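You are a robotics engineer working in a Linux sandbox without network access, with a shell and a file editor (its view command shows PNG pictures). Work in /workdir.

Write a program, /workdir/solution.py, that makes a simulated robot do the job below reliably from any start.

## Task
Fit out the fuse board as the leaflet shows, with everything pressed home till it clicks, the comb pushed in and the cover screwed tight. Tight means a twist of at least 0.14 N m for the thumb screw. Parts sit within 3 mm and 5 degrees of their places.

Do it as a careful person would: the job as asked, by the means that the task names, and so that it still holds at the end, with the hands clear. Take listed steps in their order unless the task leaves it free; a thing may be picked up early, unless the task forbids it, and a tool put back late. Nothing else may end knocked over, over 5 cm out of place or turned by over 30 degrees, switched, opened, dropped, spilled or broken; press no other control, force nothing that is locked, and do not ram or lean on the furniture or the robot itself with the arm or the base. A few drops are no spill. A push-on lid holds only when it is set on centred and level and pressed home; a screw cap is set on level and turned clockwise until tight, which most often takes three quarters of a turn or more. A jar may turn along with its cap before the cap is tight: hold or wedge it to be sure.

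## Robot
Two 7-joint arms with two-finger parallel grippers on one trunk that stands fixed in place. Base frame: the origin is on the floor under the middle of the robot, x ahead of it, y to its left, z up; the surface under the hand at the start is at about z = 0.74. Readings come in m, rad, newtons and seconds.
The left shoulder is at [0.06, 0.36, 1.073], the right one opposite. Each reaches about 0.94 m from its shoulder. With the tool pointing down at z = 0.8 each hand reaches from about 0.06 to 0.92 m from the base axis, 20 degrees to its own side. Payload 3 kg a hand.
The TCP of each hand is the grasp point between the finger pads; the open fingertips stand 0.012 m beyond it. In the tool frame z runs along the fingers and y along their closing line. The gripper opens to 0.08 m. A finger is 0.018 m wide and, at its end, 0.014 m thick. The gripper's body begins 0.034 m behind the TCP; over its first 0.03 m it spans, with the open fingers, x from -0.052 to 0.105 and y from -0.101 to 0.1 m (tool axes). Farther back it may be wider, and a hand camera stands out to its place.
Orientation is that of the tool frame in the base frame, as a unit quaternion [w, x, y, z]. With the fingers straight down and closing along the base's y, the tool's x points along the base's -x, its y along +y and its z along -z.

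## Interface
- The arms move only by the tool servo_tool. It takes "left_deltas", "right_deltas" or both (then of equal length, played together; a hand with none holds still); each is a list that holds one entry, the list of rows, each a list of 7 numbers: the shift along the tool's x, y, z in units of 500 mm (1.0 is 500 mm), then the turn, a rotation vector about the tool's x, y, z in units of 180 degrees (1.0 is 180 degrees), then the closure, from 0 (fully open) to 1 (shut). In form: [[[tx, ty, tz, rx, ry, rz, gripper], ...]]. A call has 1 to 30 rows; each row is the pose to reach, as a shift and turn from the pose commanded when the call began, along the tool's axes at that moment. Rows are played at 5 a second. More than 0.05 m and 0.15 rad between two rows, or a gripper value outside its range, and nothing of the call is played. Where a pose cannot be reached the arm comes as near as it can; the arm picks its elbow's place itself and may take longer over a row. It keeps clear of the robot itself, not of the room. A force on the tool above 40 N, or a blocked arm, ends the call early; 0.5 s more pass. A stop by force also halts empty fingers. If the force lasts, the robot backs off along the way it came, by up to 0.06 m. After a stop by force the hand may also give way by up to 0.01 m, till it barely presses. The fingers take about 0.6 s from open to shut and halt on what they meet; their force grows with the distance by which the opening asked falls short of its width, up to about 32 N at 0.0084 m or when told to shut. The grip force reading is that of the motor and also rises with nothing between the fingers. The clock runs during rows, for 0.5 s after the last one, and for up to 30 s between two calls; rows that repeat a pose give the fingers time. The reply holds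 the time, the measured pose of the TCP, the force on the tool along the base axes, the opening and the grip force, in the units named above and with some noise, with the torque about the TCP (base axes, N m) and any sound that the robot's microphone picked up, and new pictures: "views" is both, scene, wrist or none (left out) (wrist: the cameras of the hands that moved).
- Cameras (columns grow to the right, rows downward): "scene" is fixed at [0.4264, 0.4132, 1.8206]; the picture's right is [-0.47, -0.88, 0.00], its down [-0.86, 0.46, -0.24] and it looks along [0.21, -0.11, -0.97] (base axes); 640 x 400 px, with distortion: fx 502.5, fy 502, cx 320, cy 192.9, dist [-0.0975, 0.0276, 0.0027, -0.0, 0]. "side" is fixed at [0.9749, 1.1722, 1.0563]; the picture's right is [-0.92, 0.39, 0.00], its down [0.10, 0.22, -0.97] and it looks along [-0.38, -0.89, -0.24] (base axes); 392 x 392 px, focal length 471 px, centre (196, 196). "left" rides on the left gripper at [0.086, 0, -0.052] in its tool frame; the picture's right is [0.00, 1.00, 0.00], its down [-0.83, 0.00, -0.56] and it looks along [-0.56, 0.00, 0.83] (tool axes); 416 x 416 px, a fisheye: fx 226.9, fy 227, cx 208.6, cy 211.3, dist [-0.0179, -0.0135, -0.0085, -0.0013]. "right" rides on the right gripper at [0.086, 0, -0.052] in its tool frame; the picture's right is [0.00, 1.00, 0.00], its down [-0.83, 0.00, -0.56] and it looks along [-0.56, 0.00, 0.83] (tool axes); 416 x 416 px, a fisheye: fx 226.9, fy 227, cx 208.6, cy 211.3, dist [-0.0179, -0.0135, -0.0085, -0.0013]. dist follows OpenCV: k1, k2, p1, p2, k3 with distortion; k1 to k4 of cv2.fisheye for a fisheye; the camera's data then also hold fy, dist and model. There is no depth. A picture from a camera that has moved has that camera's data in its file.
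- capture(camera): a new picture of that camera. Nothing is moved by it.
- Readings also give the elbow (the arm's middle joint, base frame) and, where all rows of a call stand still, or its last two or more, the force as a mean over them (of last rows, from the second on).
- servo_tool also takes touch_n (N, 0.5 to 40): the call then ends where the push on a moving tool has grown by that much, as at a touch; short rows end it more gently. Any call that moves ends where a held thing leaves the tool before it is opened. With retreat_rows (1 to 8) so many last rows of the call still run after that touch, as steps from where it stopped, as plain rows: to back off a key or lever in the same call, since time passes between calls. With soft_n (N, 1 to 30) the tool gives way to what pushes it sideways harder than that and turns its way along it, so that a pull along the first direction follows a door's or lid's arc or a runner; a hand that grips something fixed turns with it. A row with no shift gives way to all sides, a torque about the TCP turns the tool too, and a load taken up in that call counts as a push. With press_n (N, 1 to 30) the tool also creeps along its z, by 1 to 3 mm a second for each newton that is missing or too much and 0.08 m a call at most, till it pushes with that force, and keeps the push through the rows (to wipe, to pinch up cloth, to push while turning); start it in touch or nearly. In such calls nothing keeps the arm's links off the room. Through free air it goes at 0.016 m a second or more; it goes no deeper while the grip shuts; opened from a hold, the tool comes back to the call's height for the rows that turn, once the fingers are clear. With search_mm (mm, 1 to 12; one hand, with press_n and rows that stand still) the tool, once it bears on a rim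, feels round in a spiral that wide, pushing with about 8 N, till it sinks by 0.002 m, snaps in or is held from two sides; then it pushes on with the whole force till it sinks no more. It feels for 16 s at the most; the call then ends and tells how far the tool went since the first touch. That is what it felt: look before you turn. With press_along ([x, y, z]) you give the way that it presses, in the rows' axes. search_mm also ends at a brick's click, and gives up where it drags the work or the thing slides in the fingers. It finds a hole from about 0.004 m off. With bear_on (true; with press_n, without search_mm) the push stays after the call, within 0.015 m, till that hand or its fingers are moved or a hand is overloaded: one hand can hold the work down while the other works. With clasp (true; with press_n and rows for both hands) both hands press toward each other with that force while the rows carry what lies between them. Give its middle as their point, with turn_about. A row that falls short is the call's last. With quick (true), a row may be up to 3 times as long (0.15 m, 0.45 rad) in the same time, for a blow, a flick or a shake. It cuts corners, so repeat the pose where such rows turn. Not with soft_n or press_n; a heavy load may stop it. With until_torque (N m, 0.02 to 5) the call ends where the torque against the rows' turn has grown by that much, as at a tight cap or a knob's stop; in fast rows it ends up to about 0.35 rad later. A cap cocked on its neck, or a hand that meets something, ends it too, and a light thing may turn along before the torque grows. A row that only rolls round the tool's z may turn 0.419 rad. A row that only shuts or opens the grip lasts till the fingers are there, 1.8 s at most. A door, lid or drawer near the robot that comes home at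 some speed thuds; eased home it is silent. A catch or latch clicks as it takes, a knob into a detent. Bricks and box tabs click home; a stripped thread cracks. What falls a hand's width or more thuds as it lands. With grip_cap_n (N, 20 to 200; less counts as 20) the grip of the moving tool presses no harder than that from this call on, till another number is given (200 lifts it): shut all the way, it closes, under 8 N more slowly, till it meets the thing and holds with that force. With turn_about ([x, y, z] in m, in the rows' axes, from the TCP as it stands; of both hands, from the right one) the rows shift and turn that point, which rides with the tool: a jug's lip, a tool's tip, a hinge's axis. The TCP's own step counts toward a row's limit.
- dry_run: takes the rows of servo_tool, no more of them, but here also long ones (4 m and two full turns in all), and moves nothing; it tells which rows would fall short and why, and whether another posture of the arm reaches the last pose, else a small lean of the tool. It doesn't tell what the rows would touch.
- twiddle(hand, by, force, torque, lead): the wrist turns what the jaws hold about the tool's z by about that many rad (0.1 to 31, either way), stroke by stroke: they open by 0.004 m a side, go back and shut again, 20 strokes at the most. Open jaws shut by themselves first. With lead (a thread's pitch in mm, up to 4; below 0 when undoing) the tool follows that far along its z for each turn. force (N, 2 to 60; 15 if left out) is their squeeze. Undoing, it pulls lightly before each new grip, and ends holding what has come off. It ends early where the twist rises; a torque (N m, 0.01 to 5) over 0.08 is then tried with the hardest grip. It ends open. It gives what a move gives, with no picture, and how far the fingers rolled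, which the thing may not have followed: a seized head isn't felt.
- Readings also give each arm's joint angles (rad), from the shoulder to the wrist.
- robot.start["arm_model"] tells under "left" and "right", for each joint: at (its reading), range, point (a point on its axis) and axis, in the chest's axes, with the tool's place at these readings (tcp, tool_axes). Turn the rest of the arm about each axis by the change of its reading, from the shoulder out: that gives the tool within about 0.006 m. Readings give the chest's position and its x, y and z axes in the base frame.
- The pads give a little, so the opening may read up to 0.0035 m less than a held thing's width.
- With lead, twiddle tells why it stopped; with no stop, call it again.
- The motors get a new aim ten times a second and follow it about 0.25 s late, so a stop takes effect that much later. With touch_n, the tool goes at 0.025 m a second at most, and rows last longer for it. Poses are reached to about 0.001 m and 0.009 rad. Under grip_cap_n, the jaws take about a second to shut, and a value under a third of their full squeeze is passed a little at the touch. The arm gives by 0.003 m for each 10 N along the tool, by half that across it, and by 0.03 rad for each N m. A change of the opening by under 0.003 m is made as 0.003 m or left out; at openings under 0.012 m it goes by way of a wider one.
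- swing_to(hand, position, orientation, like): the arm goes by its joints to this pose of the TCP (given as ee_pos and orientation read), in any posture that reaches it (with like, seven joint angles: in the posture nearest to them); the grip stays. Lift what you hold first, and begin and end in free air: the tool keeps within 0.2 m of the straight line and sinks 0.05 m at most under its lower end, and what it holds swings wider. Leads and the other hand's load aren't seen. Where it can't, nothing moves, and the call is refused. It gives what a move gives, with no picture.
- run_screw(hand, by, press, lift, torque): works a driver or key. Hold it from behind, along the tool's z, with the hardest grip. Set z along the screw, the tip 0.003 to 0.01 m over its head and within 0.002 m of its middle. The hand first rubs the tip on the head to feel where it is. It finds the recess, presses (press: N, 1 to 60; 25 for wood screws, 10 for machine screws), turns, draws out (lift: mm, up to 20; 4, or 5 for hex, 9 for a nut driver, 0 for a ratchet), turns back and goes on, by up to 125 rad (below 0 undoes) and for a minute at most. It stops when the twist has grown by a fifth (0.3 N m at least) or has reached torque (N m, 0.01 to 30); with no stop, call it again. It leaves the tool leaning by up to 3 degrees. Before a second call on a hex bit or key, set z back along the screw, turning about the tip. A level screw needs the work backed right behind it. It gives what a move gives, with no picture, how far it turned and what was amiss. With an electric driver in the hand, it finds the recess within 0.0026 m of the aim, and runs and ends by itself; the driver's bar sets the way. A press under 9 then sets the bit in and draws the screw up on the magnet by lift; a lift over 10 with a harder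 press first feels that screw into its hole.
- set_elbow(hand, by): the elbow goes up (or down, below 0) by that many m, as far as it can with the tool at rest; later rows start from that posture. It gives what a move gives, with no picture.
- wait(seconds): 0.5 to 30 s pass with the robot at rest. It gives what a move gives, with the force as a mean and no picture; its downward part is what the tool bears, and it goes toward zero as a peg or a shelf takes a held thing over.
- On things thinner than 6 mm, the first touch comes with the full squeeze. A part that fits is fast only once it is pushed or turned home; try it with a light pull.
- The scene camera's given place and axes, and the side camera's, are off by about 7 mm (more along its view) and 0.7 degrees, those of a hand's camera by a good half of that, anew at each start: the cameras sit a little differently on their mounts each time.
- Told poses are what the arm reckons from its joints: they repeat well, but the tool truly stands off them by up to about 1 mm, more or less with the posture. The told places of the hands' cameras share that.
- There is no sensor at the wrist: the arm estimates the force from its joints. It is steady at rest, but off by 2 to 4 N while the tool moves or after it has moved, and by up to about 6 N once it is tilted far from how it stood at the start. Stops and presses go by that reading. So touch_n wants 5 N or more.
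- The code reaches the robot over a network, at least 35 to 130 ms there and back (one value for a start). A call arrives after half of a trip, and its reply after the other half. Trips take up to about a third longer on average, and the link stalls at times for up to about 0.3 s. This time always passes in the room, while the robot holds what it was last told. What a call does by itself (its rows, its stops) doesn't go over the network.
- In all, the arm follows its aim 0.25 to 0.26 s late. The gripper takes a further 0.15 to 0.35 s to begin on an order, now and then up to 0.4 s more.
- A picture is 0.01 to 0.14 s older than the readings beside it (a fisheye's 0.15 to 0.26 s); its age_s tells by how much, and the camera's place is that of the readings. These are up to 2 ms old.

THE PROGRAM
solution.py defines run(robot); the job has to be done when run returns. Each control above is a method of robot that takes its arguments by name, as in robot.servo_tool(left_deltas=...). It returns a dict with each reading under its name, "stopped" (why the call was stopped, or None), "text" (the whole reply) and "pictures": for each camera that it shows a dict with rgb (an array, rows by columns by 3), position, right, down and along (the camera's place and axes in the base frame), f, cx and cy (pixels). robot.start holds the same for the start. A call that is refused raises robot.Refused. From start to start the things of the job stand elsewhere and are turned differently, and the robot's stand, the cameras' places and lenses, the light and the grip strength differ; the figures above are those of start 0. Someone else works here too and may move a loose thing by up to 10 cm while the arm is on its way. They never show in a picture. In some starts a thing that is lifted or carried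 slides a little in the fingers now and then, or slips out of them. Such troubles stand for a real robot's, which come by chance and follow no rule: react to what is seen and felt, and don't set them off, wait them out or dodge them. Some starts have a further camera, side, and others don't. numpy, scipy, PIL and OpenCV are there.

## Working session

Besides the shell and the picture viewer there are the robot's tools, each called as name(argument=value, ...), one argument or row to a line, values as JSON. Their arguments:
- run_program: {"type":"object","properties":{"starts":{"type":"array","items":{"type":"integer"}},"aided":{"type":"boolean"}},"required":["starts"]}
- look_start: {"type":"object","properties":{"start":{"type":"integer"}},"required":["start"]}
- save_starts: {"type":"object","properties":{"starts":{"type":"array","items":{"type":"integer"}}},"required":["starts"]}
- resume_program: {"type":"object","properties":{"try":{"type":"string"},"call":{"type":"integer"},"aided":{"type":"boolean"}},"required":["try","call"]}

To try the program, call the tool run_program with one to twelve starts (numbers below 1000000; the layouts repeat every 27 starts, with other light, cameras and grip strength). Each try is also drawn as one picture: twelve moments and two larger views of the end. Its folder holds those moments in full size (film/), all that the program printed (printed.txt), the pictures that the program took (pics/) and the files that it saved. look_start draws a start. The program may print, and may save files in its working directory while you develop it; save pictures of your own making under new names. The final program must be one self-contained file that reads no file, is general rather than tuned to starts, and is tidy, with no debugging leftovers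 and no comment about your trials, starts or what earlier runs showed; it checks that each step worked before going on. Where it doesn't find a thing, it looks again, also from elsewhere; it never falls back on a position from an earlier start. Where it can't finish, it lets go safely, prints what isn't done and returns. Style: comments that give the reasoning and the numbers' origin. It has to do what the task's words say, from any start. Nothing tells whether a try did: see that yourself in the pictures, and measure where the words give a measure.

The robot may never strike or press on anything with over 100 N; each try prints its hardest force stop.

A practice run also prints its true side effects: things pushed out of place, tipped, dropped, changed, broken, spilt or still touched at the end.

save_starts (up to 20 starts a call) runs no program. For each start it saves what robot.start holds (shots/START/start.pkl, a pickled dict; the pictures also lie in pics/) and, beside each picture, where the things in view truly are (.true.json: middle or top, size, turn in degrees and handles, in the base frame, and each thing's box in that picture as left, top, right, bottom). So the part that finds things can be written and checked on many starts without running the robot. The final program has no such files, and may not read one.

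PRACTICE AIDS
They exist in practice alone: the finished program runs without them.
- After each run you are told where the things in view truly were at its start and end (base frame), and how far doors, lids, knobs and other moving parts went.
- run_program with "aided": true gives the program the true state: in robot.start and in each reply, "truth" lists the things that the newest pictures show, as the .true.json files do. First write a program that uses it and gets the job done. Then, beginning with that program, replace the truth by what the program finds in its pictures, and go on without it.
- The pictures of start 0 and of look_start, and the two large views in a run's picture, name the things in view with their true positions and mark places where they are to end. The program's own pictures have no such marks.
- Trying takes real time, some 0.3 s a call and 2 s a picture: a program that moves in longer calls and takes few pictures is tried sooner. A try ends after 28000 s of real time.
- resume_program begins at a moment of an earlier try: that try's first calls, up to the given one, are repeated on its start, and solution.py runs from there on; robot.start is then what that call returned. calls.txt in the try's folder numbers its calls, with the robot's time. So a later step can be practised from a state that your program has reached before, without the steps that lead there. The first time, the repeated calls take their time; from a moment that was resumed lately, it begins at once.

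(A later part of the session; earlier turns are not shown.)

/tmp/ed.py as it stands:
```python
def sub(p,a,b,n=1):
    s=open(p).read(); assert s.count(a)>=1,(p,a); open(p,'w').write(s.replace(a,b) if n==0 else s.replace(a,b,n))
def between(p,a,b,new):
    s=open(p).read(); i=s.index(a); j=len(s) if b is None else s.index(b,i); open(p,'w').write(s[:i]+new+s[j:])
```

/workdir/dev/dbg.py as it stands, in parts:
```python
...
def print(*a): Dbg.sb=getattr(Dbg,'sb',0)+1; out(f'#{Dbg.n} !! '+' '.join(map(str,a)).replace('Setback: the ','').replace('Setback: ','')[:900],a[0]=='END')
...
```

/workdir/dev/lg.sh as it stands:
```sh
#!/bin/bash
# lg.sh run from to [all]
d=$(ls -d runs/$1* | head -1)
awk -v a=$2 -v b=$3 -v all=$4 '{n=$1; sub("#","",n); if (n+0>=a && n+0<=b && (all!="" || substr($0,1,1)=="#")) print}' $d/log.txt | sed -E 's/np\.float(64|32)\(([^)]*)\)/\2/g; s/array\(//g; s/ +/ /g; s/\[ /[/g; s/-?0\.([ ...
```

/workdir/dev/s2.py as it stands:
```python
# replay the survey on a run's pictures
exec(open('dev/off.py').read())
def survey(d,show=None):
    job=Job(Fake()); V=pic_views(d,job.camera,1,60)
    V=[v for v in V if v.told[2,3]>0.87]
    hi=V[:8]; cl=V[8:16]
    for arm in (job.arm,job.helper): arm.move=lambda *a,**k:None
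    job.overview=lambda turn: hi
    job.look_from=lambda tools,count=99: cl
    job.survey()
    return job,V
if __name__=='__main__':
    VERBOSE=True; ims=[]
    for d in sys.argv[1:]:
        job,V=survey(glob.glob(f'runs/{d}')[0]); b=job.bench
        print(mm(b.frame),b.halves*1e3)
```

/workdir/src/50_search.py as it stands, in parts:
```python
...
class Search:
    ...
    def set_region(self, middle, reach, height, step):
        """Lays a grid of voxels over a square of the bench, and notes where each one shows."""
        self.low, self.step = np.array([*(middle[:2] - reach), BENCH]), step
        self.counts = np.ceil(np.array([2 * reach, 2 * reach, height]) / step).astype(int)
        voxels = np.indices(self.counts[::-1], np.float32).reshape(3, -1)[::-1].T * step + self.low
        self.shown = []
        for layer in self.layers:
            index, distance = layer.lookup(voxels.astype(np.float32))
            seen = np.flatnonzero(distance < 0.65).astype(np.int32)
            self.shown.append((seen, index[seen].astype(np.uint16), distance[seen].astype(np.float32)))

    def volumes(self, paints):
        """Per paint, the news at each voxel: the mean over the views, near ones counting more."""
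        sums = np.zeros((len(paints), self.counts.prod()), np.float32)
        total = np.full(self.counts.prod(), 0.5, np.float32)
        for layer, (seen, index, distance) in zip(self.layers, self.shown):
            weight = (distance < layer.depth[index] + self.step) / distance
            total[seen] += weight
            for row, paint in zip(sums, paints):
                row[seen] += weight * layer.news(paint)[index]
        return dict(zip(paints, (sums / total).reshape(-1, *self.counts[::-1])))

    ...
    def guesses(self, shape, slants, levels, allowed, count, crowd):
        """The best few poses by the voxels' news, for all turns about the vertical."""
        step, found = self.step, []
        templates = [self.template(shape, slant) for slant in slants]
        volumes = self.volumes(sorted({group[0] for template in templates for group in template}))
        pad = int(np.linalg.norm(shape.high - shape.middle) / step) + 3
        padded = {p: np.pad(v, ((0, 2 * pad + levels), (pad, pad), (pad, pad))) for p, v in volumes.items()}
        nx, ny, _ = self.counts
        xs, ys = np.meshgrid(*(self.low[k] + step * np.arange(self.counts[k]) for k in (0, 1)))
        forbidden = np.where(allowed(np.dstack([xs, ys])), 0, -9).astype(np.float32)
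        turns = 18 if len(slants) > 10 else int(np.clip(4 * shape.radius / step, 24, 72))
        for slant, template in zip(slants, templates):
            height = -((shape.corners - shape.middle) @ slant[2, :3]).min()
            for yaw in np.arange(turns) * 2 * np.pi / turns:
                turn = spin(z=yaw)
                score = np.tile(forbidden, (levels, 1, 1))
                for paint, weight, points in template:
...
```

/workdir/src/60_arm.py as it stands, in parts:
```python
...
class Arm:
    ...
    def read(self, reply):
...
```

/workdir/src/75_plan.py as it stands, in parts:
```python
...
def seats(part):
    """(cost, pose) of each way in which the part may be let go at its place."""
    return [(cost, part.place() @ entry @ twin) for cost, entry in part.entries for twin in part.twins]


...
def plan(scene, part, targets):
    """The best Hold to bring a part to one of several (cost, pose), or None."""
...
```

run_program(
  starts=[6,9,14,21,7,10,12,15,18,20,22,23],
)

```text
start 6: the program ran to its end; ended at 445 s after 186 calls; force stops 0; side effects: none; picture: runs/024_start6/film.png
truly, at the start (base frame, m): fuse board box middle [0.702, 0.26, 0.771], turned -140.0 degrees; comb busbar middle [0.532, 0.333, 0.748], turned -130.0 degrees; cable entry plate middle [0.628, 0.495, 0.753], turned -122.0 degrees; cable entry plate middle [0.648, 0.437, 0.753], turned -109.0 degrees; fuse board cover middle [0.902, 0.488, 0.763], turned -135.0 degrees; red main switch middle [0.541, 0.025, 0.778], turned -113.0 degrees; blue residual current switch middle [0.597, 0.074, 0.778], turned -124.0 degrees; yellow twenty-five amp breaker middle [0.402, 0.085, 0.778], turned -133.0 degrees; blue twenty amp breaker middle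 [0.517, 0.193, 0.778], turned -120.0 degrees; grey sixteen amp breaker middle [0.362, -0.006, 0.778], turned -104.0 degrees; grey sixteen amp breaker middle [0.482, 0.14, 0.778], turned -135.0 degrees; red ten amp breaker middle [0.442, 0.12, 0.778], turned -139.0 degrees; green six amp breaker middle [0.53, -0.052, 0.778], turned -130.0 degrees; blue neutral bar middle [0.43, 0.306, 0.752], turned -134.0 degrees; green earth bar middle [0.291, 0.149, 0.752], turned -115.0 degrees; blanking plug middle [0.689, 0.477, 0.748], turned -135.0 degrees
truly, at the end (base frame, m): fuse board box middle [0.701, 0.26, 0.771], turned -140.0 degrees; comb busbar middle [0.518, 0.346, 0.75], turned -132.0 degrees; cable entry plate middle [0.628, 0.495, 0.753], turned -122.0 degrees; cable entry plate middle [0.648, 0.437, 0.753], turned -109.0 degrees; fuse board cover middle [0.902, 0.488, 0.763], turned -135.0 degrees; red main switch middle [0.54, 0.021, 0.778], turned -109.0 degrees; blue residual current switch middle [0.597, 0.074, 0.778], turned -124.0 degrees; yellow twenty-five amp breaker middle [0.403, 0.06, 0.778], turned -41.0 degrees; blue twenty amp breaker middle [0.466, 0.15, 0.76], turned 59.0 degrees; grey sixteen amp breaker middle [0.362, -0.006, 0.778], turned -104.0 degrees; grey sixteen amp breaker middle [0.452, 0.01, 0.778], turned -42.0 degrees; red ten amp breaker middle [0.525, 0.086, 0.781], turned 164.0 degrees; green six amp breaker middle [0.53, -0.052, 0.778], turned -130.0 degrees; blue neutral bar middle [0.784, 0.244, 0.756], turned 41.0 degrees; green earth bar middle [0.456, 0.112, 0.752], turned -30.0 degrees; blanking plug middle [0.689, 0.477, 0.748], turned -135.0 degrees
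#185 !! END ['earth bar'] real 707 setbacks 3

start 9: the program ran to its end; ended at 1183 s after 592 calls; force stops 0; side effects: none; picture: runs/024_start9/film.png
truly, at the start (base frame, m): fuse board box middle [0.72, 0.237, 0.771], turned -138.0 degrees; comb busbar middle [0.554, 0.331, 0.748], turned -124.0 degrees; cable entry plate middle [0.539, 0.392, 0.753], turned -136.0 degrees; cable entry plate middle [0.7, 0.409, 0.753], turned -139.0 degrees; fuse board cover middle [0.907, 0.455, 0.763], turned -135.0 degrees; red main switch middle [0.558, -0.021, 0.778], turned -148.0 degrees; blue residual current switch middle [0.6, 0.052, 0.778], turned -140.0 degrees; yellow twenty-five amp breaker middle [0.41, 0.074, 0.778], turned -143.0 degrees; blue twenty amp breaker middle [0.532, 0.181, 0.778], turned -136.0 degrees; grey sixteen amp breaker middle [0.333, 0.037, 0.778], turned -118.0 degrees; grey sixteen amp breaker middle [0.481, 0.138, 0.778], turned -132.0 degrees; red ten amp breaker middle [0.495, 0.059, 0.778], turned -138.0 degrees; green six amp breaker middle [0.517, -0.068, 0.778], turned -134.0 degrees; blue neutral bar middle [0.426, 0.312, 0.752], turned -139.0 degrees; green earth bar middle [0.356, 0.17, 0.752], turned -150.0 degrees; blanking plug middle [0.675, 0.463, 0.748], turned -116.0 degrees
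truly, at the end (base frame, m): fuse board box middle [0.721, 0.235, 0.771], turned -137.0 degrees; comb busbar middle [0.686, 0.26, 0.774], turned -136.0 degrees; cable entry plate middle [0.822, 0.201, 0.761], turned -137.0 degrees; cable entry plate middle [0.749, 0.132, 0.761], turned -137.0 degrees; fuse board cover middle [0.721, 0.235, 0.797], turned -137.0 degrees; red main switch middle [0.786, 0.296, 0.785], turned -136.0 degrees; blue residual current switch middle [0.76, 0.271, 0.785], turned -136.0 degrees; yellow twenty-five amp breaker middle [0.74, 0.253, 0.784], turned -137.0 degrees; blue twenty amp breaker middle [0.727, 0.241, 0.785], turned -137.0 degrees; grey sixteen amp breaker middle [0.702, 0.216, 0.785], turned -137.0 degrees; grey sixteen amp breaker middle [0.715, 0.229, 0.785], turned -137.0 degrees; red ten amp breaker middle [0.689, 0.204, 0.785], turned -137.0 degrees; green six amp breaker middle [0.676, 0.192, 0.785], turned -137.0 degrees; blue neutral bar middle [0.804, 0.222, 0.756], turned -136.0 degrees; green earth bar middle [0.729, 0.151, 0.756], turned 43.0 degrees; blanking plug middle [0.585, 0.418, 0.749], turned 6.0 degrees
#592 !! END ['blanking plug 12'] real 1313 setbacks 9

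start 14: the program did not end by itself; ended at 58 s after 36 calls; force stops 0; side effects: none; picture: runs/024_start14/film.png
truly, at the start (base frame, m): fuse board box middle [0.698, 0.252, 0.771], turned -137.0 degrees; comb busbar middle [0.532, 0.328, 0.748], turned -130.0 degrees; cable entry plate middle [0.605, 0.415, 0.753], turned -112.0 degrees; cable entry plate middle [0.609, 0.348, 0.753], turned -141.0 degrees; fuse board cover middle [0.916, 0.482, 0.763], turned -127.0 degrees; red main switch middle [0.514, 0.012, 0.778], turned -122.0 degrees; blue residual current switch middle [0.579, 0.085, 0.778], turned -133.0 degrees; yellow twenty-five amp breaker middle [0.401, 0.071, 0.778], turned -131.0 degrees; blue twenty amp breaker middle [0.499, 0.196, 0.778], turned -114.0 degrees; grey sixteen amp breaker middle [0.438, -0.045, 0.778], turned -140.0 degrees; grey sixteen amp breaker middle [0.473, 0.146, 0.778], turned -125.0 degrees; red ten amp breaker middle [0.433, 0.108, 0.778], turned -126.0 degrees; green six amp breaker middle [0.508, -0.056, 0.778], turned -136.0 degrees; blue neutral bar middle [0.432, 0.239, 0.752], turned -125.0 degrees; green earth bar middle [0.317, 0.09, 0.752], turned -140.0 degrees; blanking plug middle [0.678, 0.442, 0.748], turned -168.0 degrees
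truly, at the end (base frame, m): fuse board box middle [0.698, 0.252, 0.771], turned -137.0 degrees; comb busbar middle [0.532, 0.328, 0.748], turned -130.0 degrees; cable entry plate middle [0.605, 0.415, 0.753], turned -112.0 degrees; cable entry plate middle [0.609, 0.348, 0.753], turned -141.0 degrees; fuse board cover middle [0.916, 0.482, 0.763], turned -127.0 degrees; red main switch middle [0.514, 0.012, 0.778], turned -122.0 degrees; blue residual current switch middle [0.579, 0.085, 0.778], turned -133.0 degrees; yellow twenty-five amp breaker middle [0.401, 0.071, 0.778], turned -131.0 degrees; blue twenty amp breaker middle [0.499, 0.196, 0.778], turned -114.0 degrees; grey sixteen amp breaker middle [0.438, -0.045, 0.778], turned -140.0 degrees; grey sixteen amp breaker middle [0.473, 0.146, 0.778], turned -125.0 degrees; red ten amp breaker middle [0.433, 0.108, 0.778], turned -126.0 degrees; green six amp breaker middle [0.508, -0.056, 0.778], turned -136.0 degrees; blue neutral bar middle [0.432, 0.239, 0.752], turned -125.0 degrees; green earth bar middle [0.317, 0.09, 0.752], turned -140.0 degrees; blanking plug middle [0.678, 0.442, 0.748], turned -168.0 degrees

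start 21: the program ran to its end; ended at 327 s after 138 calls; force stops 0; side effects: none; picture: runs/024_start21/film.png
truly, at the start (base frame, m): fuse board box middle [0.715, 0.217, 0.771], turned -137.0 degrees; comb busbar middle [0.556, 0.296, 0.748], turned -143.0 degrees; cable entry plate middle [0.572, 0.386, 0.753], turned -124.0 degrees; cable entry plate middle [0.693, 0.387, 0.753], turned -138.0 degrees; fuse board cover middle [0.923, 0.454, 0.763], turned -140.0 degrees; red main switch middle [0.512, 0.023, 0.778], turned -148.0 degrees; blue residual current switch middle [0.581, 0.072, 0.778], turned -143.0 degrees; yellow twenty-five amp breaker middle [0.415, 0.077, 0.778], turned -141.0 degrees; blue twenty amp breaker middle [0.492, 0.184, 0.778], turned -134.0 degrees; grey sixteen amp breaker middle [0.362, 0.063, 0.778], turned -134.0 degrees; grey sixteen amp breaker middle [0.489, 0.124, 0.778], turned -132.0 degrees; red ten amp breaker middle [0.427, 0.128, 0.778], turned -136.0 degrees; green six amp breaker middle [0.583, -0.094, 0.778], turned -139.0 degrees; blue neutral bar middle [0.496, 0.323, 0.752], turned -112.0 degrees; green earth bar middle [0.348, 0.193, 0.752], turned -153.0 degrees; blanking plug middle [0.642, 0.438, 0.748], turned -161.0 degrees
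truly, at the end (base frame, m): fuse board box middle [0.715, 0.217, 0.771], turned -137.0 degrees; comb busbar middle [0.556, 0.296, 0.748], turned -143.0 degrees; cable entry plate middle [0.572, 0.386, 0.753], turned -124.0 degrees; cable entry plate middle [0.693, 0.387, 0.753], turned -138.0 degrees; fuse board cover middle [0.923, 0.454, 0.763], turned -140.0 degrees; red main switch middle [0.512, 0.023, 0.778], turned -148.0 degrees; blue residual current switch middle [0.581, 0.072, 0.778], turned -143.0 degrees; yellow twenty-five amp breaker middle [0.415, 0.077, 0.778], turned -141.0 degrees; blue twenty amp breaker middle [0.492, 0.184, 0.778], turned -134.0 degrees; grey sixteen amp breaker middle [0.362, 0.063, 0.778], turned -134.0 degrees; grey sixteen amp breaker middle [0.489, 0.124, 0.778], turned -132.0 degrees; red ten amp breaker middle [0.427, 0.128, 0.778], turned -136.0 degrees; green six amp breaker middle [0.583, -0.094, 0.778], turned -139.0 degrees; blue neutral bar middle [0.431, -0.037, 0.782], turned -137.0 degrees; green earth bar middle [0.348, 0.193, 0.752], turned -153.0 degrees; blanking plug middle [0.642, 0.438, 0.748], turned -161.0 degrees
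#138 !! END ['neutral bar'] real 551 setbacks 6

start 7: the program ran to its end; ended at 303 s after 135 calls; force stops 0; side effects: none; picture: runs/024_start7/film.png
truly, at the start (base frame, m): fuse board box middle [0.695, 0.261, 0.771], turned -138.0 degrees; comb busbar middle [0.531, 0.303, 0.748], turned -139.0 degrees; cable entry plate middle [0.626, 0.44, 0.753], turned -147.0 degrees; cable entry plate middle [0.651, 0.403, 0.753], turned -135.0 degrees; fuse board cover middle [0.931, 0.49, 0.763], turned -133.0 degrees; red main switch middle [0.586, -0.042, 0.778], turned -121.0 degrees; blue residual current switch middle [0.594, 0.081, 0.778], turned -140.0 degrees; yellow twenty-five amp breaker middle [0.513, 0.032, 0.778], turned -109.0 degrees; blue twenty amp breaker middle [0.499, 0.187, 0.778], turned -131.0 degrees; grey sixteen amp breaker middle [0.391, 0.089, 0.778], turned -134.0 degrees; grey sixteen amp breaker middle [0.474, 0.159, 0.778], turned -135.0 degrees; red ten amp breaker middle [0.437, 0.122, 0.778], turned -139.0 degrees; green six amp breaker middle [0.503, -0.064, 0.778], turned -134.0 degrees; blue neutral bar middle [0.467, 0.312, 0.752], turned -145.0 degrees; green earth bar middle [0.334, 0.032, 0.752], turned -136.0 degrees; blanking plug middle [0.671, 0.49, 0.748], turned -127.0 degrees
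truly, at the end (base frame, m): fuse board box middle [0.694, 0.259, 0.771], turned -138.0 degrees; comb busbar middle [0.531, 0.303, 0.748], turned -139.0 degrees; cable entry plate middle [0.626, 0.44, 0.753], turned -147.0 degrees; cable entry plate middle [0.651, 0.403, 0.753], turned -135.0 degrees; fuse board cover middle [0.931, 0.49, 0.763], turned -133.0 degrees; red main switch middle [0.586, -0.042, 0.778], turned -121.0 degrees; blue residual current switch middle [0.594, 0.081, 0.778], turned -140.0 degrees; yellow twenty-five amp breaker middle [0.513, 0.03, 0.778], turned -105.0 degrees; blue twenty amp breaker middle [0.424, 0.0, 0.778], turned -45.0 degrees; grey sixteen amp breaker middle [0.364, 0.064, 0.767], turned -137.0 degrees; grey sixteen amp breaker middle [0.458, 0.161, 0.749], turned 140.0 degrees; red ten amp breaker middle [0.458, 0.072, 0.749], turned -163.0 degrees; green six amp breaker middle [0.503, -0.064, 0.778], turned -134.0 degrees; blue neutral bar middle [0.535, 0.18, 0.782], turned 69.0 degrees; green earth bar middle [0.329, 0.027, 0.752], turned -137.0 degrees; blanking plug middle [0.671, 0.49, 0.748], turned -127.0 degrees
#135 !! END ['neutral bar'] real 549 setbacks 2

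start 10: the program ran to its end; ended at 1616 s after 703 calls; force stops 0; side effects: none; picture: runs/024_start10/film.png
truly, at the start (base frame, m): fuse board box middle [0.706, 0.242, 0.771], turned -134.0 degrees; comb busbar middle [0.546, 0.262, 0.748], turned -134.0 degrees; cable entry plate middle [0.571, 0.408, 0.753], turned -144.0 degrees; cable entry plate middle [0.626, 0.352, 0.753], turned -127.0 degrees; fuse board cover middle [0.923, 0.471, 0.763], turned -127.0 degrees; red main switch middle [0.57, -0.012, 0.778], turned -156.0 degrees; blue residual current switch middle [0.582, 0.088, 0.778], turned -147.0 degrees; yellow twenty-five amp breaker middle [0.416, 0.063, 0.778], turned -129.0 degrees; blue twenty amp breaker middle [0.506, 0.168, 0.778], turned -132.0 degrees; grey sixteen amp breaker middle [0.426, -0.048, 0.778], turned -127.0 degrees; grey sixteen amp breaker middle [0.465, 0.15, 0.778], turned -143.0 degrees; red ten amp breaker middle [0.481, 0.06, 0.778], turned -136.0 degrees; green six amp breaker middle [0.531, -0.102, 0.778], turned -138.0 degrees; blue neutral bar middle [0.444, 0.28, 0.752], turned -118.0 degrees; green earth bar middle [0.362, 0.01, 0.752], turned -139.0 degrees; blanking plug middle [0.668, 0.476, 0.748], turned -137.0 degrees
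truly, at the end (base frame, m): fuse board box middle [0.709, 0.247, 0.771], turned -135.0 degrees; comb busbar middle [0.674, 0.269, 0.774], turned -135.0 degrees; cable entry plate middle [0.811, 0.216, 0.761], turned -135.0 degrees; cable entry plate middle [0.739, 0.145, 0.761], turned -135.0 degrees; fuse board cover middle [0.709, 0.247, 0.797], turned 45.0 degrees; red main switch middle [0.772, 0.31, 0.785], turned -134.0 degrees; blue residual current switch middle [0.747, 0.285, 0.785], turned -135.0 degrees; yellow twenty-five amp breaker middle [0.728, 0.266, 0.785], turned -135.0 degrees; blue twenty amp breaker middle [0.715, 0.254, 0.785], turned -135.0 degrees; grey sixteen amp breaker middle [0.69, 0.228, 0.785], turned -135.0 degrees; grey sixteen amp breaker middle [0.702, 0.241, 0.785], turned -135.0 degrees; red ten amp breaker middle [0.677, 0.216, 0.785], turned -135.0 degrees; green six amp breaker middle [0.665, 0.203, 0.785], turned -135.0 degrees; blue neutral bar middle [0.792, 0.237, 0.756], turned -135.0 degrees; green earth bar middle [0.719, 0.164, 0.756], turned 45.0 degrees; blanking plug middle [0.615, 0.467, 0.749], turned -80.0 degrees
#703 !! END ['blanking plug 12'] real 1766 setbacks 14

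start 12: the program ran to its end; ended at 279 s after 137 calls; force stops 0; side effects: none; picture: runs/024_start12/film.png
truly, at the start (base frame, m): fuse board box middle [0.698, 0.256, 0.771], turned -138.0 degrees; comb busbar middle [0.553, 0.304, 0.748], turned -137.0 degrees; cable entry plate middle [0.63, 0.496, 0.753], turned -133.0 degrees; cable entry plate middle [0.634, 0.42, 0.753], turned -120.0 degrees; fuse board cover middle [0.93, 0.479, 0.763], turned -129.0 degrees; red main switch middle [0.518, 0.003, 0.778], turned -143.0 degrees; blue residual current switch middle [0.58, 0.072, 0.778], turned -131.0 degrees; yellow twenty-five amp breaker middle [0.426, 0.069, 0.778], turned -122.0 degrees; blue twenty amp breaker middle [0.509, 0.175, 0.778], turned -141.0 degrees; grey sixteen amp breaker middle [0.363, -0.012, 0.778], turned -113.0 degrees; grey sixteen amp breaker middle [0.468, 0.155, 0.778], turned -143.0 degrees; red ten amp breaker middle [0.448, 0.109, 0.778], turned -135.0 degrees; green six amp breaker middle [0.461, -0.054, 0.778], turned -142.0 degrees; blue neutral bar middle [0.453, 0.282, 0.752], turned -141.0 degrees; green earth bar middle [0.327, 0.195, 0.752], turned -151.0 degrees; blanking plug middle [0.675, 0.47, 0.748], turned -141.0 degrees
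truly, at the end (base frame, m): fuse board box middle [0.698, 0.256, 0.771], turned -138.0 degrees; comb busbar middle [0.553, 0.304, 0.748], turned -137.0 degrees; cable entry plate middle [0.63, 0.496, 0.753], turned -133.0 degrees; cable entry plate middle [0.634, 0.42, 0.753], turned -120.0 degrees; fuse board cover middle [0.93, 0.479, 0.763], turned -129.0 degrees; red main switch middle [0.518, 0.003, 0.778], turned -143.0 degrees; blue residual current switch middle [0.58, 0.072, 0.778], turned -131.0 degrees; yellow twenty-five amp breaker middle [0.426, 0.069, 0.778], turned -122.0 degrees; blue twenty amp breaker middle [0.518, 0.186, 0.778], turned 69.0 degrees; grey sixteen amp breaker middle [0.363, -0.012, 0.778], turned -113.0 degrees; grey sixteen amp breaker middle [0.468, 0.155, 0.778], turned -143.0 degrees; red ten amp breaker middle [0.448, 0.109, 0.778], turned -135.0 degrees; green six amp breaker middle [0.461, -0.054, 0.778], turned -142.0 degrees; blue neutral bar middle [0.453, 0.282, 0.752], turned -141.0 degrees; green earth bar middle [0.327, 0.195, 0.752], turned -151.0 degrees; blanking plug middle [0.675, 0.47, 0.748], turned -141.0 degrees
#137 !! END ['neutral bar'] real 511 setbacks 0

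start 15: the program ran to its end; ended at 525 s after 234 calls; force stops 0; side effects: fb breaker0 on the floor; picture: runs/024_start15/film.png
truly, at the start (base frame, m): fuse board box middle [0.714, 0.24, 0.771], turned -135.0 degrees; comb busbar middle [0.565, 0.292, 0.748], turned -149.0 degrees; cable entry plate middle [0.571, 0.445, 0.753], turned -136.0 degrees; cable entry plate middle [0.569, 0.382, 0.753], turned -145.0 degrees; fuse board cover middle [0.907, 0.459, 0.763], turned -142.0 degrees; red main switch middle [0.567, -0.012, 0.778], turned -131.0 degrees; blue residual current switch middle [0.578, 0.073, 0.778], turned -125.0 degrees; yellow twenty-five amp breaker middle [0.405, 0.086, 0.778], turned -118.0 degrees; blue twenty amp breaker middle [0.51, 0.195, 0.778], turned -148.0 degrees; grey sixteen amp breaker middle [0.351, 0.049, 0.778], turned -156.0 degrees; grey sixteen amp breaker middle [0.473, 0.155, 0.778], turned -143.0 degrees; red ten amp breaker middle [0.444, 0.125, 0.778], turned -135.0 degrees; green six amp breaker middle [0.558, -0.094, 0.778], turned -149.0 degrees; blue neutral bar middle [0.465, 0.297, 0.752], turned -123.0 degrees; green earth bar middle [0.351, 0.192, 0.752], turned -127.0 degrees; blanking plug middle [0.661, 0.451, 0.748], turned -129.0 degrees
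truly, at the end (base frame, m): fuse board box middle [0.715, 0.246, 0.771], turned -135.0 degrees; comb busbar middle [0.565, 0.292, 0.748], turned -149.0 degrees; cable entry plate middle [0.817, 0.215, 0.761], turned -135.0 degrees; cable entry plate middle [0.746, 0.144, 0.761], turned -135.0 degrees; fuse board cover middle [0.907, 0.459, 0.763], turned -142.0 degrees; red main switch middle [0.778, 0.309, 0.785], turned -135.0 degrees; blue residual current switch middle [0.753, 0.284, 0.785], turned -135.0 degrees; yellow twenty-five amp breaker middle [0.288, 0.198, 0.009], turned 55.0 degrees; blue twenty amp breaker middle [0.51, 0.195, 0.778], turned -148.0 degrees; grey sixteen amp breaker middle [0.351, 0.049, 0.778], turned -156.0 degrees; grey sixteen amp breaker middle [0.475, 0.153, 0.778], turned -144.0 degrees; red ten amp breaker middle [0.444, -0.03, 0.778], turned -45.0 degrees; green six amp breaker middle [0.558, -0.094, 0.778], turned -149.0 degrees; blue neutral bar middle [0.799, 0.236, 0.756], turned -135.0 degrees; green earth bar middle [0.725, 0.163, 0.756], turned 45.0 degrees; blanking plug middle [0.661, 0.451, 0.748], turned -129.0 degrees
#234 !! END ['yellow breaker 5'] real 784 setbacks 17

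start 18: the program did not end by itself; ended at 55 s after 36 calls; force stops 0; side effects: none; picture: runs/024_start18/film.png
truly, at the start (base frame, m): fuse board box middle [0.699, 0.242, 0.771], turned -130.0 degrees; comb busbar middle [0.539, 0.284, 0.748], turned -145.0 degrees; cable entry plate middle [0.563, 0.392, 0.753], turned -129.0 degrees; cable entry plate middle [0.634, 0.44, 0.753], turned -132.0 degrees; fuse board cover middle [0.902, 0.466, 0.763], turned -134.0 degrees; red main switch middle [0.622, -0.062, 0.778], turned -138.0 degrees; blue residual current switch middle [0.617, 0.058, 0.778], turned -133.0 degrees; yellow twenty-five amp breaker middle [0.526, 0.046, 0.778], turned -134.0 degrees; blue twenty amp breaker middle [0.547, 0.15, 0.778], turned -127.0 degrees; grey sixteen amp breaker middle [0.411, 0.067, 0.778], turned -131.0 degrees; grey sixteen amp breaker middle [0.464, 0.144, 0.778], turned -136.0 degrees; red ten amp breaker middle [0.443, 0.104, 0.778], turned -134.0 degrees; green six amp breaker middle [0.552, -0.089, 0.778], turned -140.0 degrees; blue neutral bar middle [0.41, 0.248, 0.752], turned -113.0 degrees; green earth bar middle [0.324, 0.131, 0.752], turned -136.0 degrees; blanking plug middle [0.696, 0.484, 0.748], turned -139.0 degrees
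truly, at the end (base frame, m): fuse board box middle [0.699, 0.242, 0.771], turned -130.0 degrees; comb busbar middle [0.539, 0.284, 0.748], turned -145.0 degrees; cable entry plate middle [0.563, 0.392, 0.753], turned -129.0 degrees; cable entry plate middle [0.634, 0.44, 0.753], turned -132.0 degrees; fuse board cover middle [0.902, 0.466, 0.763], turned -134.0 degrees; red main switch middle [0.622, -0.062, 0.778], turned -138.0 degrees; blue residual current switch middle [0.617, 0.058, 0.778], turned -133.0 degrees; yellow twenty-five amp breaker middle [0.526, 0.046, 0.778], turned -134.0 degrees; blue twenty amp breaker middle [0.547, 0.15, 0.778], turned -127.0 degrees; grey sixteen amp breaker middle [0.411, 0.067, 0.778], turned -131.0 degrees; grey sixteen amp breaker middle [0.464, 0.144, 0.778], turned -136.0 degrees; red ten amp breaker middle [0.443, 0.104, 0.778], turned -134.0 degrees; green six amp breaker middle [0.552, -0.089, 0.778], turned -140.0 degrees; blue neutral bar middle [0.41, 0.248, 0.752], turned -113.0 degrees; green earth bar middle [0.324, 0.131, 0.752], turned -136.0 degrees; blanking plug middle [0.696, 0.484, 0.748], turned -139.0 degrees

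start 20: the program ran to its end; ended at 396 s after 127 calls; force stops 2, the hardest at 40 N; side effects: none; picture: runs/024_start20/film.png
truly, at the start (base frame, m): fuse board box middle [0.693, 0.227, 0.771], turned -139.0 degrees; comb busbar middle [0.546, 0.277, 0.748], turned -135.0 degrees; cable entry plate middle [0.577, 0.461, 0.753], turned -143.0 degrees; cable entry plate middle [0.57, 0.392, 0.753], turned -154.0 degrees; fuse board cover middle [0.925, 0.454, 0.763], turned -138.0 degrees; red main switch middle [0.581, -0.031, 0.778], turned -147.0 degrees; blue residual current switch middle [0.603, 0.064, 0.778], turned -125.0 degrees; yellow twenty-five amp breaker middle [0.397, 0.086, 0.778], turned -139.0 degrees; blue twenty amp breaker middle [0.52, 0.167, 0.778], turned -138.0 degrees; grey sixteen amp breaker middle [0.419, -0.05, 0.778], turned -98.0 degrees; grey sixteen amp breaker middle [0.469, 0.148, 0.778], turned -139.0 degrees; red ten amp breaker middle [0.465, 0.075, 0.778], turned -136.0 degrees; green six amp breaker middle [0.515, -0.056, 0.778], turned -138.0 degrees; blue neutral bar middle [0.433, 0.266, 0.752], turned -113.0 degrees; green earth bar middle [0.353, 0.159, 0.752], turned -140.0 degrees; blanking plug middle [0.664, 0.419, 0.748], turned -162.0 degrees
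truly, at the end (base frame, m): fuse board box middle [0.681, 0.227, 0.771], turned -140.0 degrees; comb busbar middle [0.546, 0.277, 0.748], turned -135.0 degrees; cable entry plate middle [0.577, 0.461, 0.753], turned -143.0 degrees; cable entry plate middle [0.57, 0.392, 0.753], turned -154.0 degrees; fuse board cover middle [0.925, 0.454, 0.763], turned -138.0 degrees; red main switch middle [0.581, -0.031, 0.778], turned -147.0 degrees; blue residual current switch middle [0.603, 0.064, 0.778], turned -125.0 degrees; yellow twenty-five amp breaker middle [0.397, 0.086, 0.778], turned -139.0 degrees; blue twenty amp breaker middle [0.52, 0.167, 0.778], turned -138.0 degrees; grey sixteen amp breaker middle [0.419, -0.05, 0.778], turned -98.0 degrees; grey sixteen amp breaker middle [0.469, 0.148, 0.778], turned -139.0 degrees; red ten amp breaker middle [0.465, 0.075, 0.778], turned -136.0 degrees; green six amp breaker middle [0.515, -0.056, 0.778], turned -138.0 degrees; blue neutral bar middle [0.749, 0.176, 0.756], turned 39.0 degrees; green earth bar middle [0.353, 0.159, 0.752], turned -140.0 degrees; blanking plug middle [0.664, 0.419, 0.748], turned -162.0 degrees
#127 !! END ['neutral bar'] real 661 setbacks 2

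start 22: the program ran to its end; ended at 806 s after 380 calls; force stops 0; side effects: none; picture: runs/024_start22/film.png
truly, at the start (base frame, m): fuse board box middle [0.728, 0.236, 0.771], turned -133.0 degrees; comb busbar middle [0.542, 0.268, 0.748], turned -147.0 degrees; cable entry plate middle [0.584, 0.427, 0.753], turned -134.0 degrees; cable entry plate middle [0.622, 0.362, 0.753], turned -168.0 degrees; fuse board cover middle [0.927, 0.491, 0.763], turned -144.0 degrees; red main switch middle [0.537, 0.01, 0.778], turned -136.0 degrees; blue residual current switch middle [0.605, 0.04, 0.778], turned -131.0 degrees; yellow twenty-five amp breaker middle [0.394, 0.088, 0.778], turned -131.0 degrees; blue twenty amp breaker middle [0.498, 0.178, 0.778], turned -133.0 degrees; grey sixteen amp breaker middle [0.358, 0.005, 0.778], turned -134.0 degrees; grey sixteen amp breaker middle [0.485, 0.132, 0.778], turned -131.0 degrees; red ten amp breaker middle [0.471, 0.087, 0.778], turned -140.0 degrees; green six amp breaker middle [0.479, -0.066, 0.778], turned -113.0 degrees; blue neutral bar middle [0.471, 0.3, 0.752], turned -113.0 degrees; green earth bar middle [0.33, 0.166, 0.752], turned -103.0 degrees; blanking plug middle [0.687, 0.42, 0.748], turned -157.0 degrees
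truly, at the end (base frame, m): fuse board box middle [0.811, 0.297, 0.771], turned -141.0 degrees; comb busbar middle [0.776, 0.322, 0.774], turned -140.0 degrees; cable entry plate middle [0.908, 0.257, 0.761], turned -141.0 degrees; cable entry plate middle [0.832, 0.194, 0.761], turned 39.0 degrees; fuse board cover middle [0.96, 0.432, 0.808], turned -143.0 degrees; red main switch middle [0.88, 0.354, 0.785], turned -140.0 degrees; blue residual current switch middle [0.852, 0.331, 0.785], turned -140.0 degrees; yellow twenty-five amp breaker middle [0.831, 0.314, 0.785], turned -141.0 degrees; blue twenty amp breaker middle [0.818, 0.303, 0.785], turned -140.0 degrees; grey sixteen amp breaker middle [0.79, 0.281, 0.785], turned -141.0 degrees; grey sixteen amp breaker middle [0.804, 0.292, 0.785], turned -140.0 degrees; red ten amp breaker middle [0.776, 0.269, 0.785], turned -141.0 degrees; green six amp breaker middle [0.763, 0.258, 0.785], turned -140.0 degrees; blue neutral bar middle [0.893, 0.28, 0.756], turned -141.0 degrees; green earth bar middle [0.813, 0.213, 0.756], turned -141.0 degrees; blanking plug middle [0.687, 0.42, 0.748], turned -157.0 degrees
#380 !! END ['cover'] real 1106 setbacks 7

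start 23: the program ran to its end; ended at 337 s after 147 calls; force stops 0; side effects: none; picture: runs/024_start23/film.png
truly, at the start (base frame, m): fuse board box middle [0.687, 0.263, 0.771], turned -138.0 degrees; comb busbar middle [0.531, 0.32, 0.748], turned -135.0 degrees; cable entry plate middle [0.616, 0.432, 0.753], turned -116.0 degrees; cable entry plate middle [0.625, 0.383, 0.753], turned -142.0 degrees; fuse board cover middle [0.924, 0.476, 0.763], turned -142.0 degrees; red main switch middle [0.576, -0.026, 0.778], turned -118.0 degrees; blue residual current switch middle [0.617, 0.076, 0.778], turned -148.0 degrees; yellow twenty-five amp breaker middle [0.405, 0.084, 0.778], turned -150.0 degrees; blue twenty amp breaker middle [0.509, 0.196, 0.778], turned -142.0 degrees; grey sixteen amp breaker middle [0.374, 0.044, 0.778], turned -135.0 degrees; grey sixteen amp breaker middle [0.484, 0.128, 0.778], turned -132.0 degrees; red ten amp breaker middle [0.448, 0.109, 0.778], turned -135.0 degrees; green six amp breaker middle [0.486, -0.036, 0.778], turned -149.0 degrees; blue neutral bar middle [0.421, 0.284, 0.752], turned -126.0 degrees; green earth bar middle [0.412, 0.205, 0.752], turned -133.0 degrees; blanking plug middle [0.678, 0.493, 0.748], turned -116.0 degrees
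truly, at the end (base frame, m): fuse board box middle [0.687, 0.263, 0.771], turned -138.0 degrees; comb busbar middle [0.531, 0.32, 0.748], turned -135.0 degrees; cable entry plate middle [0.616, 0.432, 0.753], turned -116.0 degrees; cable entry plate middle [0.625, 0.383, 0.753], turned -142.0 degrees; fuse board cover middle [0.924, 0.476, 0.763], turned -142.0 degrees; red main switch middle [0.576, -0.026, 0.778], turned -118.0 degrees; blue residual current switch middle [0.617, 0.076, 0.778], turned -148.0 degrees; yellow twenty-five amp breaker middle [0.405, 0.084, 0.778], turned -150.0 degrees; blue twenty amp breaker middle [0.508, 0.183, 0.778], turned 68.0 degrees; grey sixteen amp breaker middle [0.374, 0.044, 0.778], turned -135.0 degrees; grey sixteen amp breaker middle [0.484, 0.128, 0.778], turned -132.0 degrees; red ten amp breaker middle [0.448, 0.109, 0.778], turned -135.0 degrees; green six amp breaker middle [0.457, -0.048, 0.778], turned 44.0 degrees; blue neutral bar middle [0.677, 0.443, 0.782], turned 8.0 degrees; green earth bar middle [0.412, 0.205, 0.752], turned -133.0 degrees; blanking plug middle [0.658, 0.503, 0.749], turned -77.0 degrees
#147 !! END ['neutral bar'] real 571 setbacks 1
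```

```bash
cd /workdir; for s in 14 18; do cat runs/024_start$s/printed.txt | tail -5; tail -3 runs/024_start$s/log.txt | cut -c1-150; done; free -m; nproc; dmesg 2>/dev/null | tail -3; cat /sys/fs/cgroup/memory.max /sys/fs/cgroup/memory.events 2>/dev/null
```

```text
   33 servo l t55  p[659.7 293.7 869.8] f[ 0.5 -1.2  0.8] o80.0 
   35 servo l t58  p[699.4 249.1 870.5] f[0.4 1.2 0.1] o80.0 
#36 measure box merit=1.49 edges=0.64 moved=[-0.  0.  0. -0.  0. -0.]
   33 servo l t53  p[651.1 278.2 870.5] f[1.3 2.1 0. ] o80.0 
   35 servo l t55  p[696.3 239.3 869.8] f[-1.6  0.9  0.2] o80.0 
#36 measure box merit=1.34 edges=0.53 moved=[ 0.1  0.1  0.  -0.  -0.  -0. ]
               total        used        free      shared  buff/cache   available
Mem:            3984         357        3469          13         385        3626
Swap:              0           0           0
2
```

```bash
cd /workdir && export OMP_NUM_THREADS=1 OPENBLAS_NUM_THREADS=1; cat > /tmp/mem.py <<'E'
import resource
exec(open('dev/s2.py').read().split("if __name__")[0])
def rss(): return resource.getrusage(resource.RUSAGE_SELF).ru_maxrss//1024
def note(*a,**k): print(a[:2],rss(),round(time.process_time()),end='; ')
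print('start',rss())
job,V=survey('runs/024_start18')
p=job.parts[0]; h=plan(job,p,seats(p)); print('plan',rss())
E
python /tmp/mem.py
```

```text
start 80
('survey',) 195 3; ('measure', 'box') 237 5; ('found rack',) 471 8; ('found', 'cover') 530 10; ('found', 'main switch') 530 11; ('found', 'residual current switch') 530 12; ('found', 'yellow breaker 5') 530 13; ('found', 'blue breaker 6') 530 14; ('found', 'red breaker 9') 530 15; ('found', 'green breaker 10') 530 16; ('found', 'comb') 530 17; ('found', 'neutral bar') 530 18; ('found', 'earth bar') 530 19; ('found', 'left entry plate') 530 20; ('found', 'right entry plate') 530 20; ('found', 'grey breaker 7') 530 21; ('found', 'grey breaker 8') 530 22; ('found', 'blanking plug 11') 530 23; ('found', 'blanking plug 12') 530 23; plan 530
```

```bash
cd /workdir && export OMP_NUM_THREADS=1 OPENBLAS_NUM_THREADS=1; python - <<'E'
exec(open('/tmp/ed.py').read())
p='src/50_search.py'
between(p,"        voxels = np.indices(self.counts[::-1], np.float32)","    def volumes(","""        voxels = np.indices(self.counts[::-1], np.float32).reshape(3, -1)[::-1].T * np.float32(step) + np.float32(self.low)
        self.shown = []
        for layer in self.layers:
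            # Slice by slice, and in short numbers, to spare the memory.
            index, distance = map(np.concatenate, zip(*map(layer.lookup, np.split(voxels, self.counts[2]))))
            seen = distance < 0.65
            self.shown.append((seen, index[seen].astype(np.uint16), distance[seen].astype(np.float16)))

""")
sub(p,"""            weight = (distance < layer.depth[index] + self.step) / distance
""","""            seen, index, distance = np.flatnonzero(seen), index.astype(int), distance.astype(np.float32)
            weight = (distance < np.float32(layer.depth + self.step)[index]) / distance
""")
sub(p,"""        padded = {p: np.pad(v, ((0, 2 * pad + levels), (pad, pad), (pad, pad))) for p, v in volumes.items()}
        nx, ny, _ = self.counts
""","""        nx, ny, nz = self.counts
        tallest = max(np.ptp(shape.corners @ slant[2, :3]) for slant in slants)
        more = max(0, int(tallest / step) + 4 + levels - nz)
        padded = {p: np.pad(v, ((0, more), (pad, pad), (pad, pad))) for p, v in volumes.items()}
""")
E
python /tmp/mem.py | cut -c1-200; echo;  for s in 21 12; do echo == $s; W=175 dev/lg.sh 024_start$s 37 140 | grep -v -E "measure|review |STATE|hold [a-z]+ [a-z]+ .*drift" | cut -c1-175 | head -32; done
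```

```text
start 81
('survey',) 186 3; ('measure', 'box') 235 5; ('found rack',) 332 8; ('found', 'cover') 343 10; ('found', 'main switch') 358 11; ('found', 'residual current switch') 358 12; ('found', 'yellow breaker 5

== 21
#42 gripped opening=11.1 width=12.0 off=[0 -0.4 0.1 0.2 0.3 -0.1]
#46 !! part has slipped out of the fingers
#52 seek neutral bar found=[(1.25, [769.8, 204.8, 762.5, 14.3, -179.4, -0.0]), (-0.05, [783.1, 212.8, 838.0, -15.4, -4.9, 53.0]), (1.19, [769.9, 204.8, 762.5, 13.1, -177.5, 0.
#52 plan neutral bar hold=(24.9, [14. , 0 , -6.5, 68.9, 0 , -166.3]), 26, None)
#58 !! neutral bar is not as free as it seemed
#65 seek neutral bar found=[(1.2, [770.1, 205.1, 762.5, 16.5, -179.2, -0.0]), (1.16, [770.0, 205.4, 763.4, 14.2, -178.6, -1.3]), (1.17, [770.0, 205.5, 763.6, 14.2, -178.6, 0.0
#65 plan neutral bar hold=(26.9, [14. , 0 , -6.5, 68.9, 0 , -166.3]), 26, None)
#71 !! neutral bar is not as free as it seemed
#78 seek neutral bar found=[(1.07, [770.2, 206.0, 762.5, 13.8, -179.5, 0.0]), (1.17, [770.5, 204.5, 762.8, 13.5, -177.5, -4.3]), (1.18, [770.5, 204.4, 762.8, 13.8, -177.3, -5.
#78 plan neutral bar hold=(26.1, [37.5, 0 , -3.5, 0 , -33.8, 0 ]), 26, None)
#84 gripped opening=23.1 width=12.0 off=[-0.3 0.3 -0.5 0.2 -0.2 0.2]
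#85 !! neutral bar did not come between the fingers
#93 seek neutral bar found=[(1.19, [771.5, 202.9, 762.5, -14.2, 179.4, -0.0]), (1.12, [771.4, 203.8, 762.7, 13.5, -179.1, 8.9]), (1.48, [772.6, 195.9, 755.1, -95.5, -7.2, 6.7]
#93 plan neutral bar hold=(31.6, [13.5, -10.5, 11.2, -89.7, 8. , -8. ]), 30, None)
#93 drag neutral bar tool=[769.8 209.6 773.3 0 180 0 ] step=[-28.3 -28.3 0 ]
#104 seek neutral bar found=[(1.13, [749.4, 177.8, 762.5, 13.5, -179.5, -0.0]), (1.49, [750.1, 170.9, 755.2, -93.6, -7.9, 7.3]), (1.49, [750.0, 171.1, 754.8, -91.4, -7.7, 7.6]
#104 plan neutral bar hold=(31.0, [0 , -10.5, 11.2, -90 , 0 , 0 ]), 30, None)
#111 gripped opening=23.4 width=22.5 off=[0 0.2 -0.1 0 0.1 0.1]
#115 !! neutral bar has slid in the fingers
#118 set down neutral bar at=[428.5 -34.5 750.2 -36. 103.9 -104.4]
#120 plan neutral bar hold=(23.9, [13.5, -10.5, 11.2, 41.8, -100.8, -100.8]), 36, None)
#128 gripped opening=23.4 width=22.5 off=[-0.5 0 -0.1 -0.2 -0.1 -0.2]
#132 !! neutral bar has slid in the fingers
#135 set down neutral bar at=[444.1 -34.9 785.8 33.6 -85.3 33.6]
#138 !! END ['neutral bar'] real 551 setbacks 6
== 12
#42 gripped opening=44.5 width=44.85 off=[-0.2 0.4 0.2 0 0 0.1]
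#47 set down blue breaker 6 at=[518.4 187.1 740.2 0 -0.1 69.5]
#49 plan blue breaker 6 hold=(4.6, [0 , 0 , 65.4, 180 , 0 , 0 ]), 59, None)
#55 gripped opening=44.5 width=44.85 off=[0.2 0 0 -0.4 0.2 0.1]
#59 set down blue breaker 6 at=[518.3 186.8 740 0.1 -0.1 69. ]
#61 plan blue breaker 6 hold=(4.6, [0 , 0 , 65.4, 180 , 0 , 0 ]), 59, None)
#67 gripped opening=44.5 width=44.85 off=[0.2 0.4 -0.4 0.1 -0.1 0.1]
#71 set down blue breaker 6 at=[517.7 185.9 739.4 0.1 0 69.4]
#73 plan blue breaker 6 hold=(4.6, [0 , 0 , 65.4, 0 , 180 , 0 ]), 59, None)
#80 gripped opening=44.5 width=44.85 off=[-0.1 -0.5 -0.8 0 0 -0.2]
#84 set down blue breaker 6 at=[518. 186.8 739.1 0 0 69.2]
#86 plan blue breaker 6 hold=(4.6, [0 , 0 , 65.4, 180 , 0 , 0 ]), 59, None)
#93 gripped opening=44.5 width=44.85 off=[0.1 0.1 -0.6 -0.3 -0.1 -0.2]
#97 set down blue breaker 6 at=[517.5 186.2 739.3 0.4 0.1 69. ]
#99 plan blue breaker 6 hold=(4.6, [0 , 0 , 65.4, 180 , 0 , 0 ]), 59, None)
#105 gripped opening=44.5 width=44.85 off=[0.3 0.3 0.2 -0.1 -0.2 0.2]
#109 set down blue breaker 6 at=[518.1 186.5 740.3 0.1 -0.1 69.4]
#111 plan blue breaker 6 hold=(4.6, [0 , 0 , 65.4, 180 , 0 , 0 ]), 59, None)
#117 gripped opening=44.5 width=44.85 off=[0.3 -0.2 0.3 0.3 0.4 -0.3]
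#121 set down blue breaker 6 at=[517.4 186.7 740.5 0 -0.1 69.4]
#123 plan blue breaker 6 hold=(4.6, [0 , 0 , 65.4, 0 , 180 , 0 ]), 59, None)
#130 gripped opening=44.5 width=44.85 off=[0.1 -0.3 -0.2 0.3 -0.1 0.3]
#134 set down blue breaker 6 at=[518.1 186.7 739.6 0 0.1 69. ]
#137 !! END ['neutral bar'] real 511 setbacks 0
```

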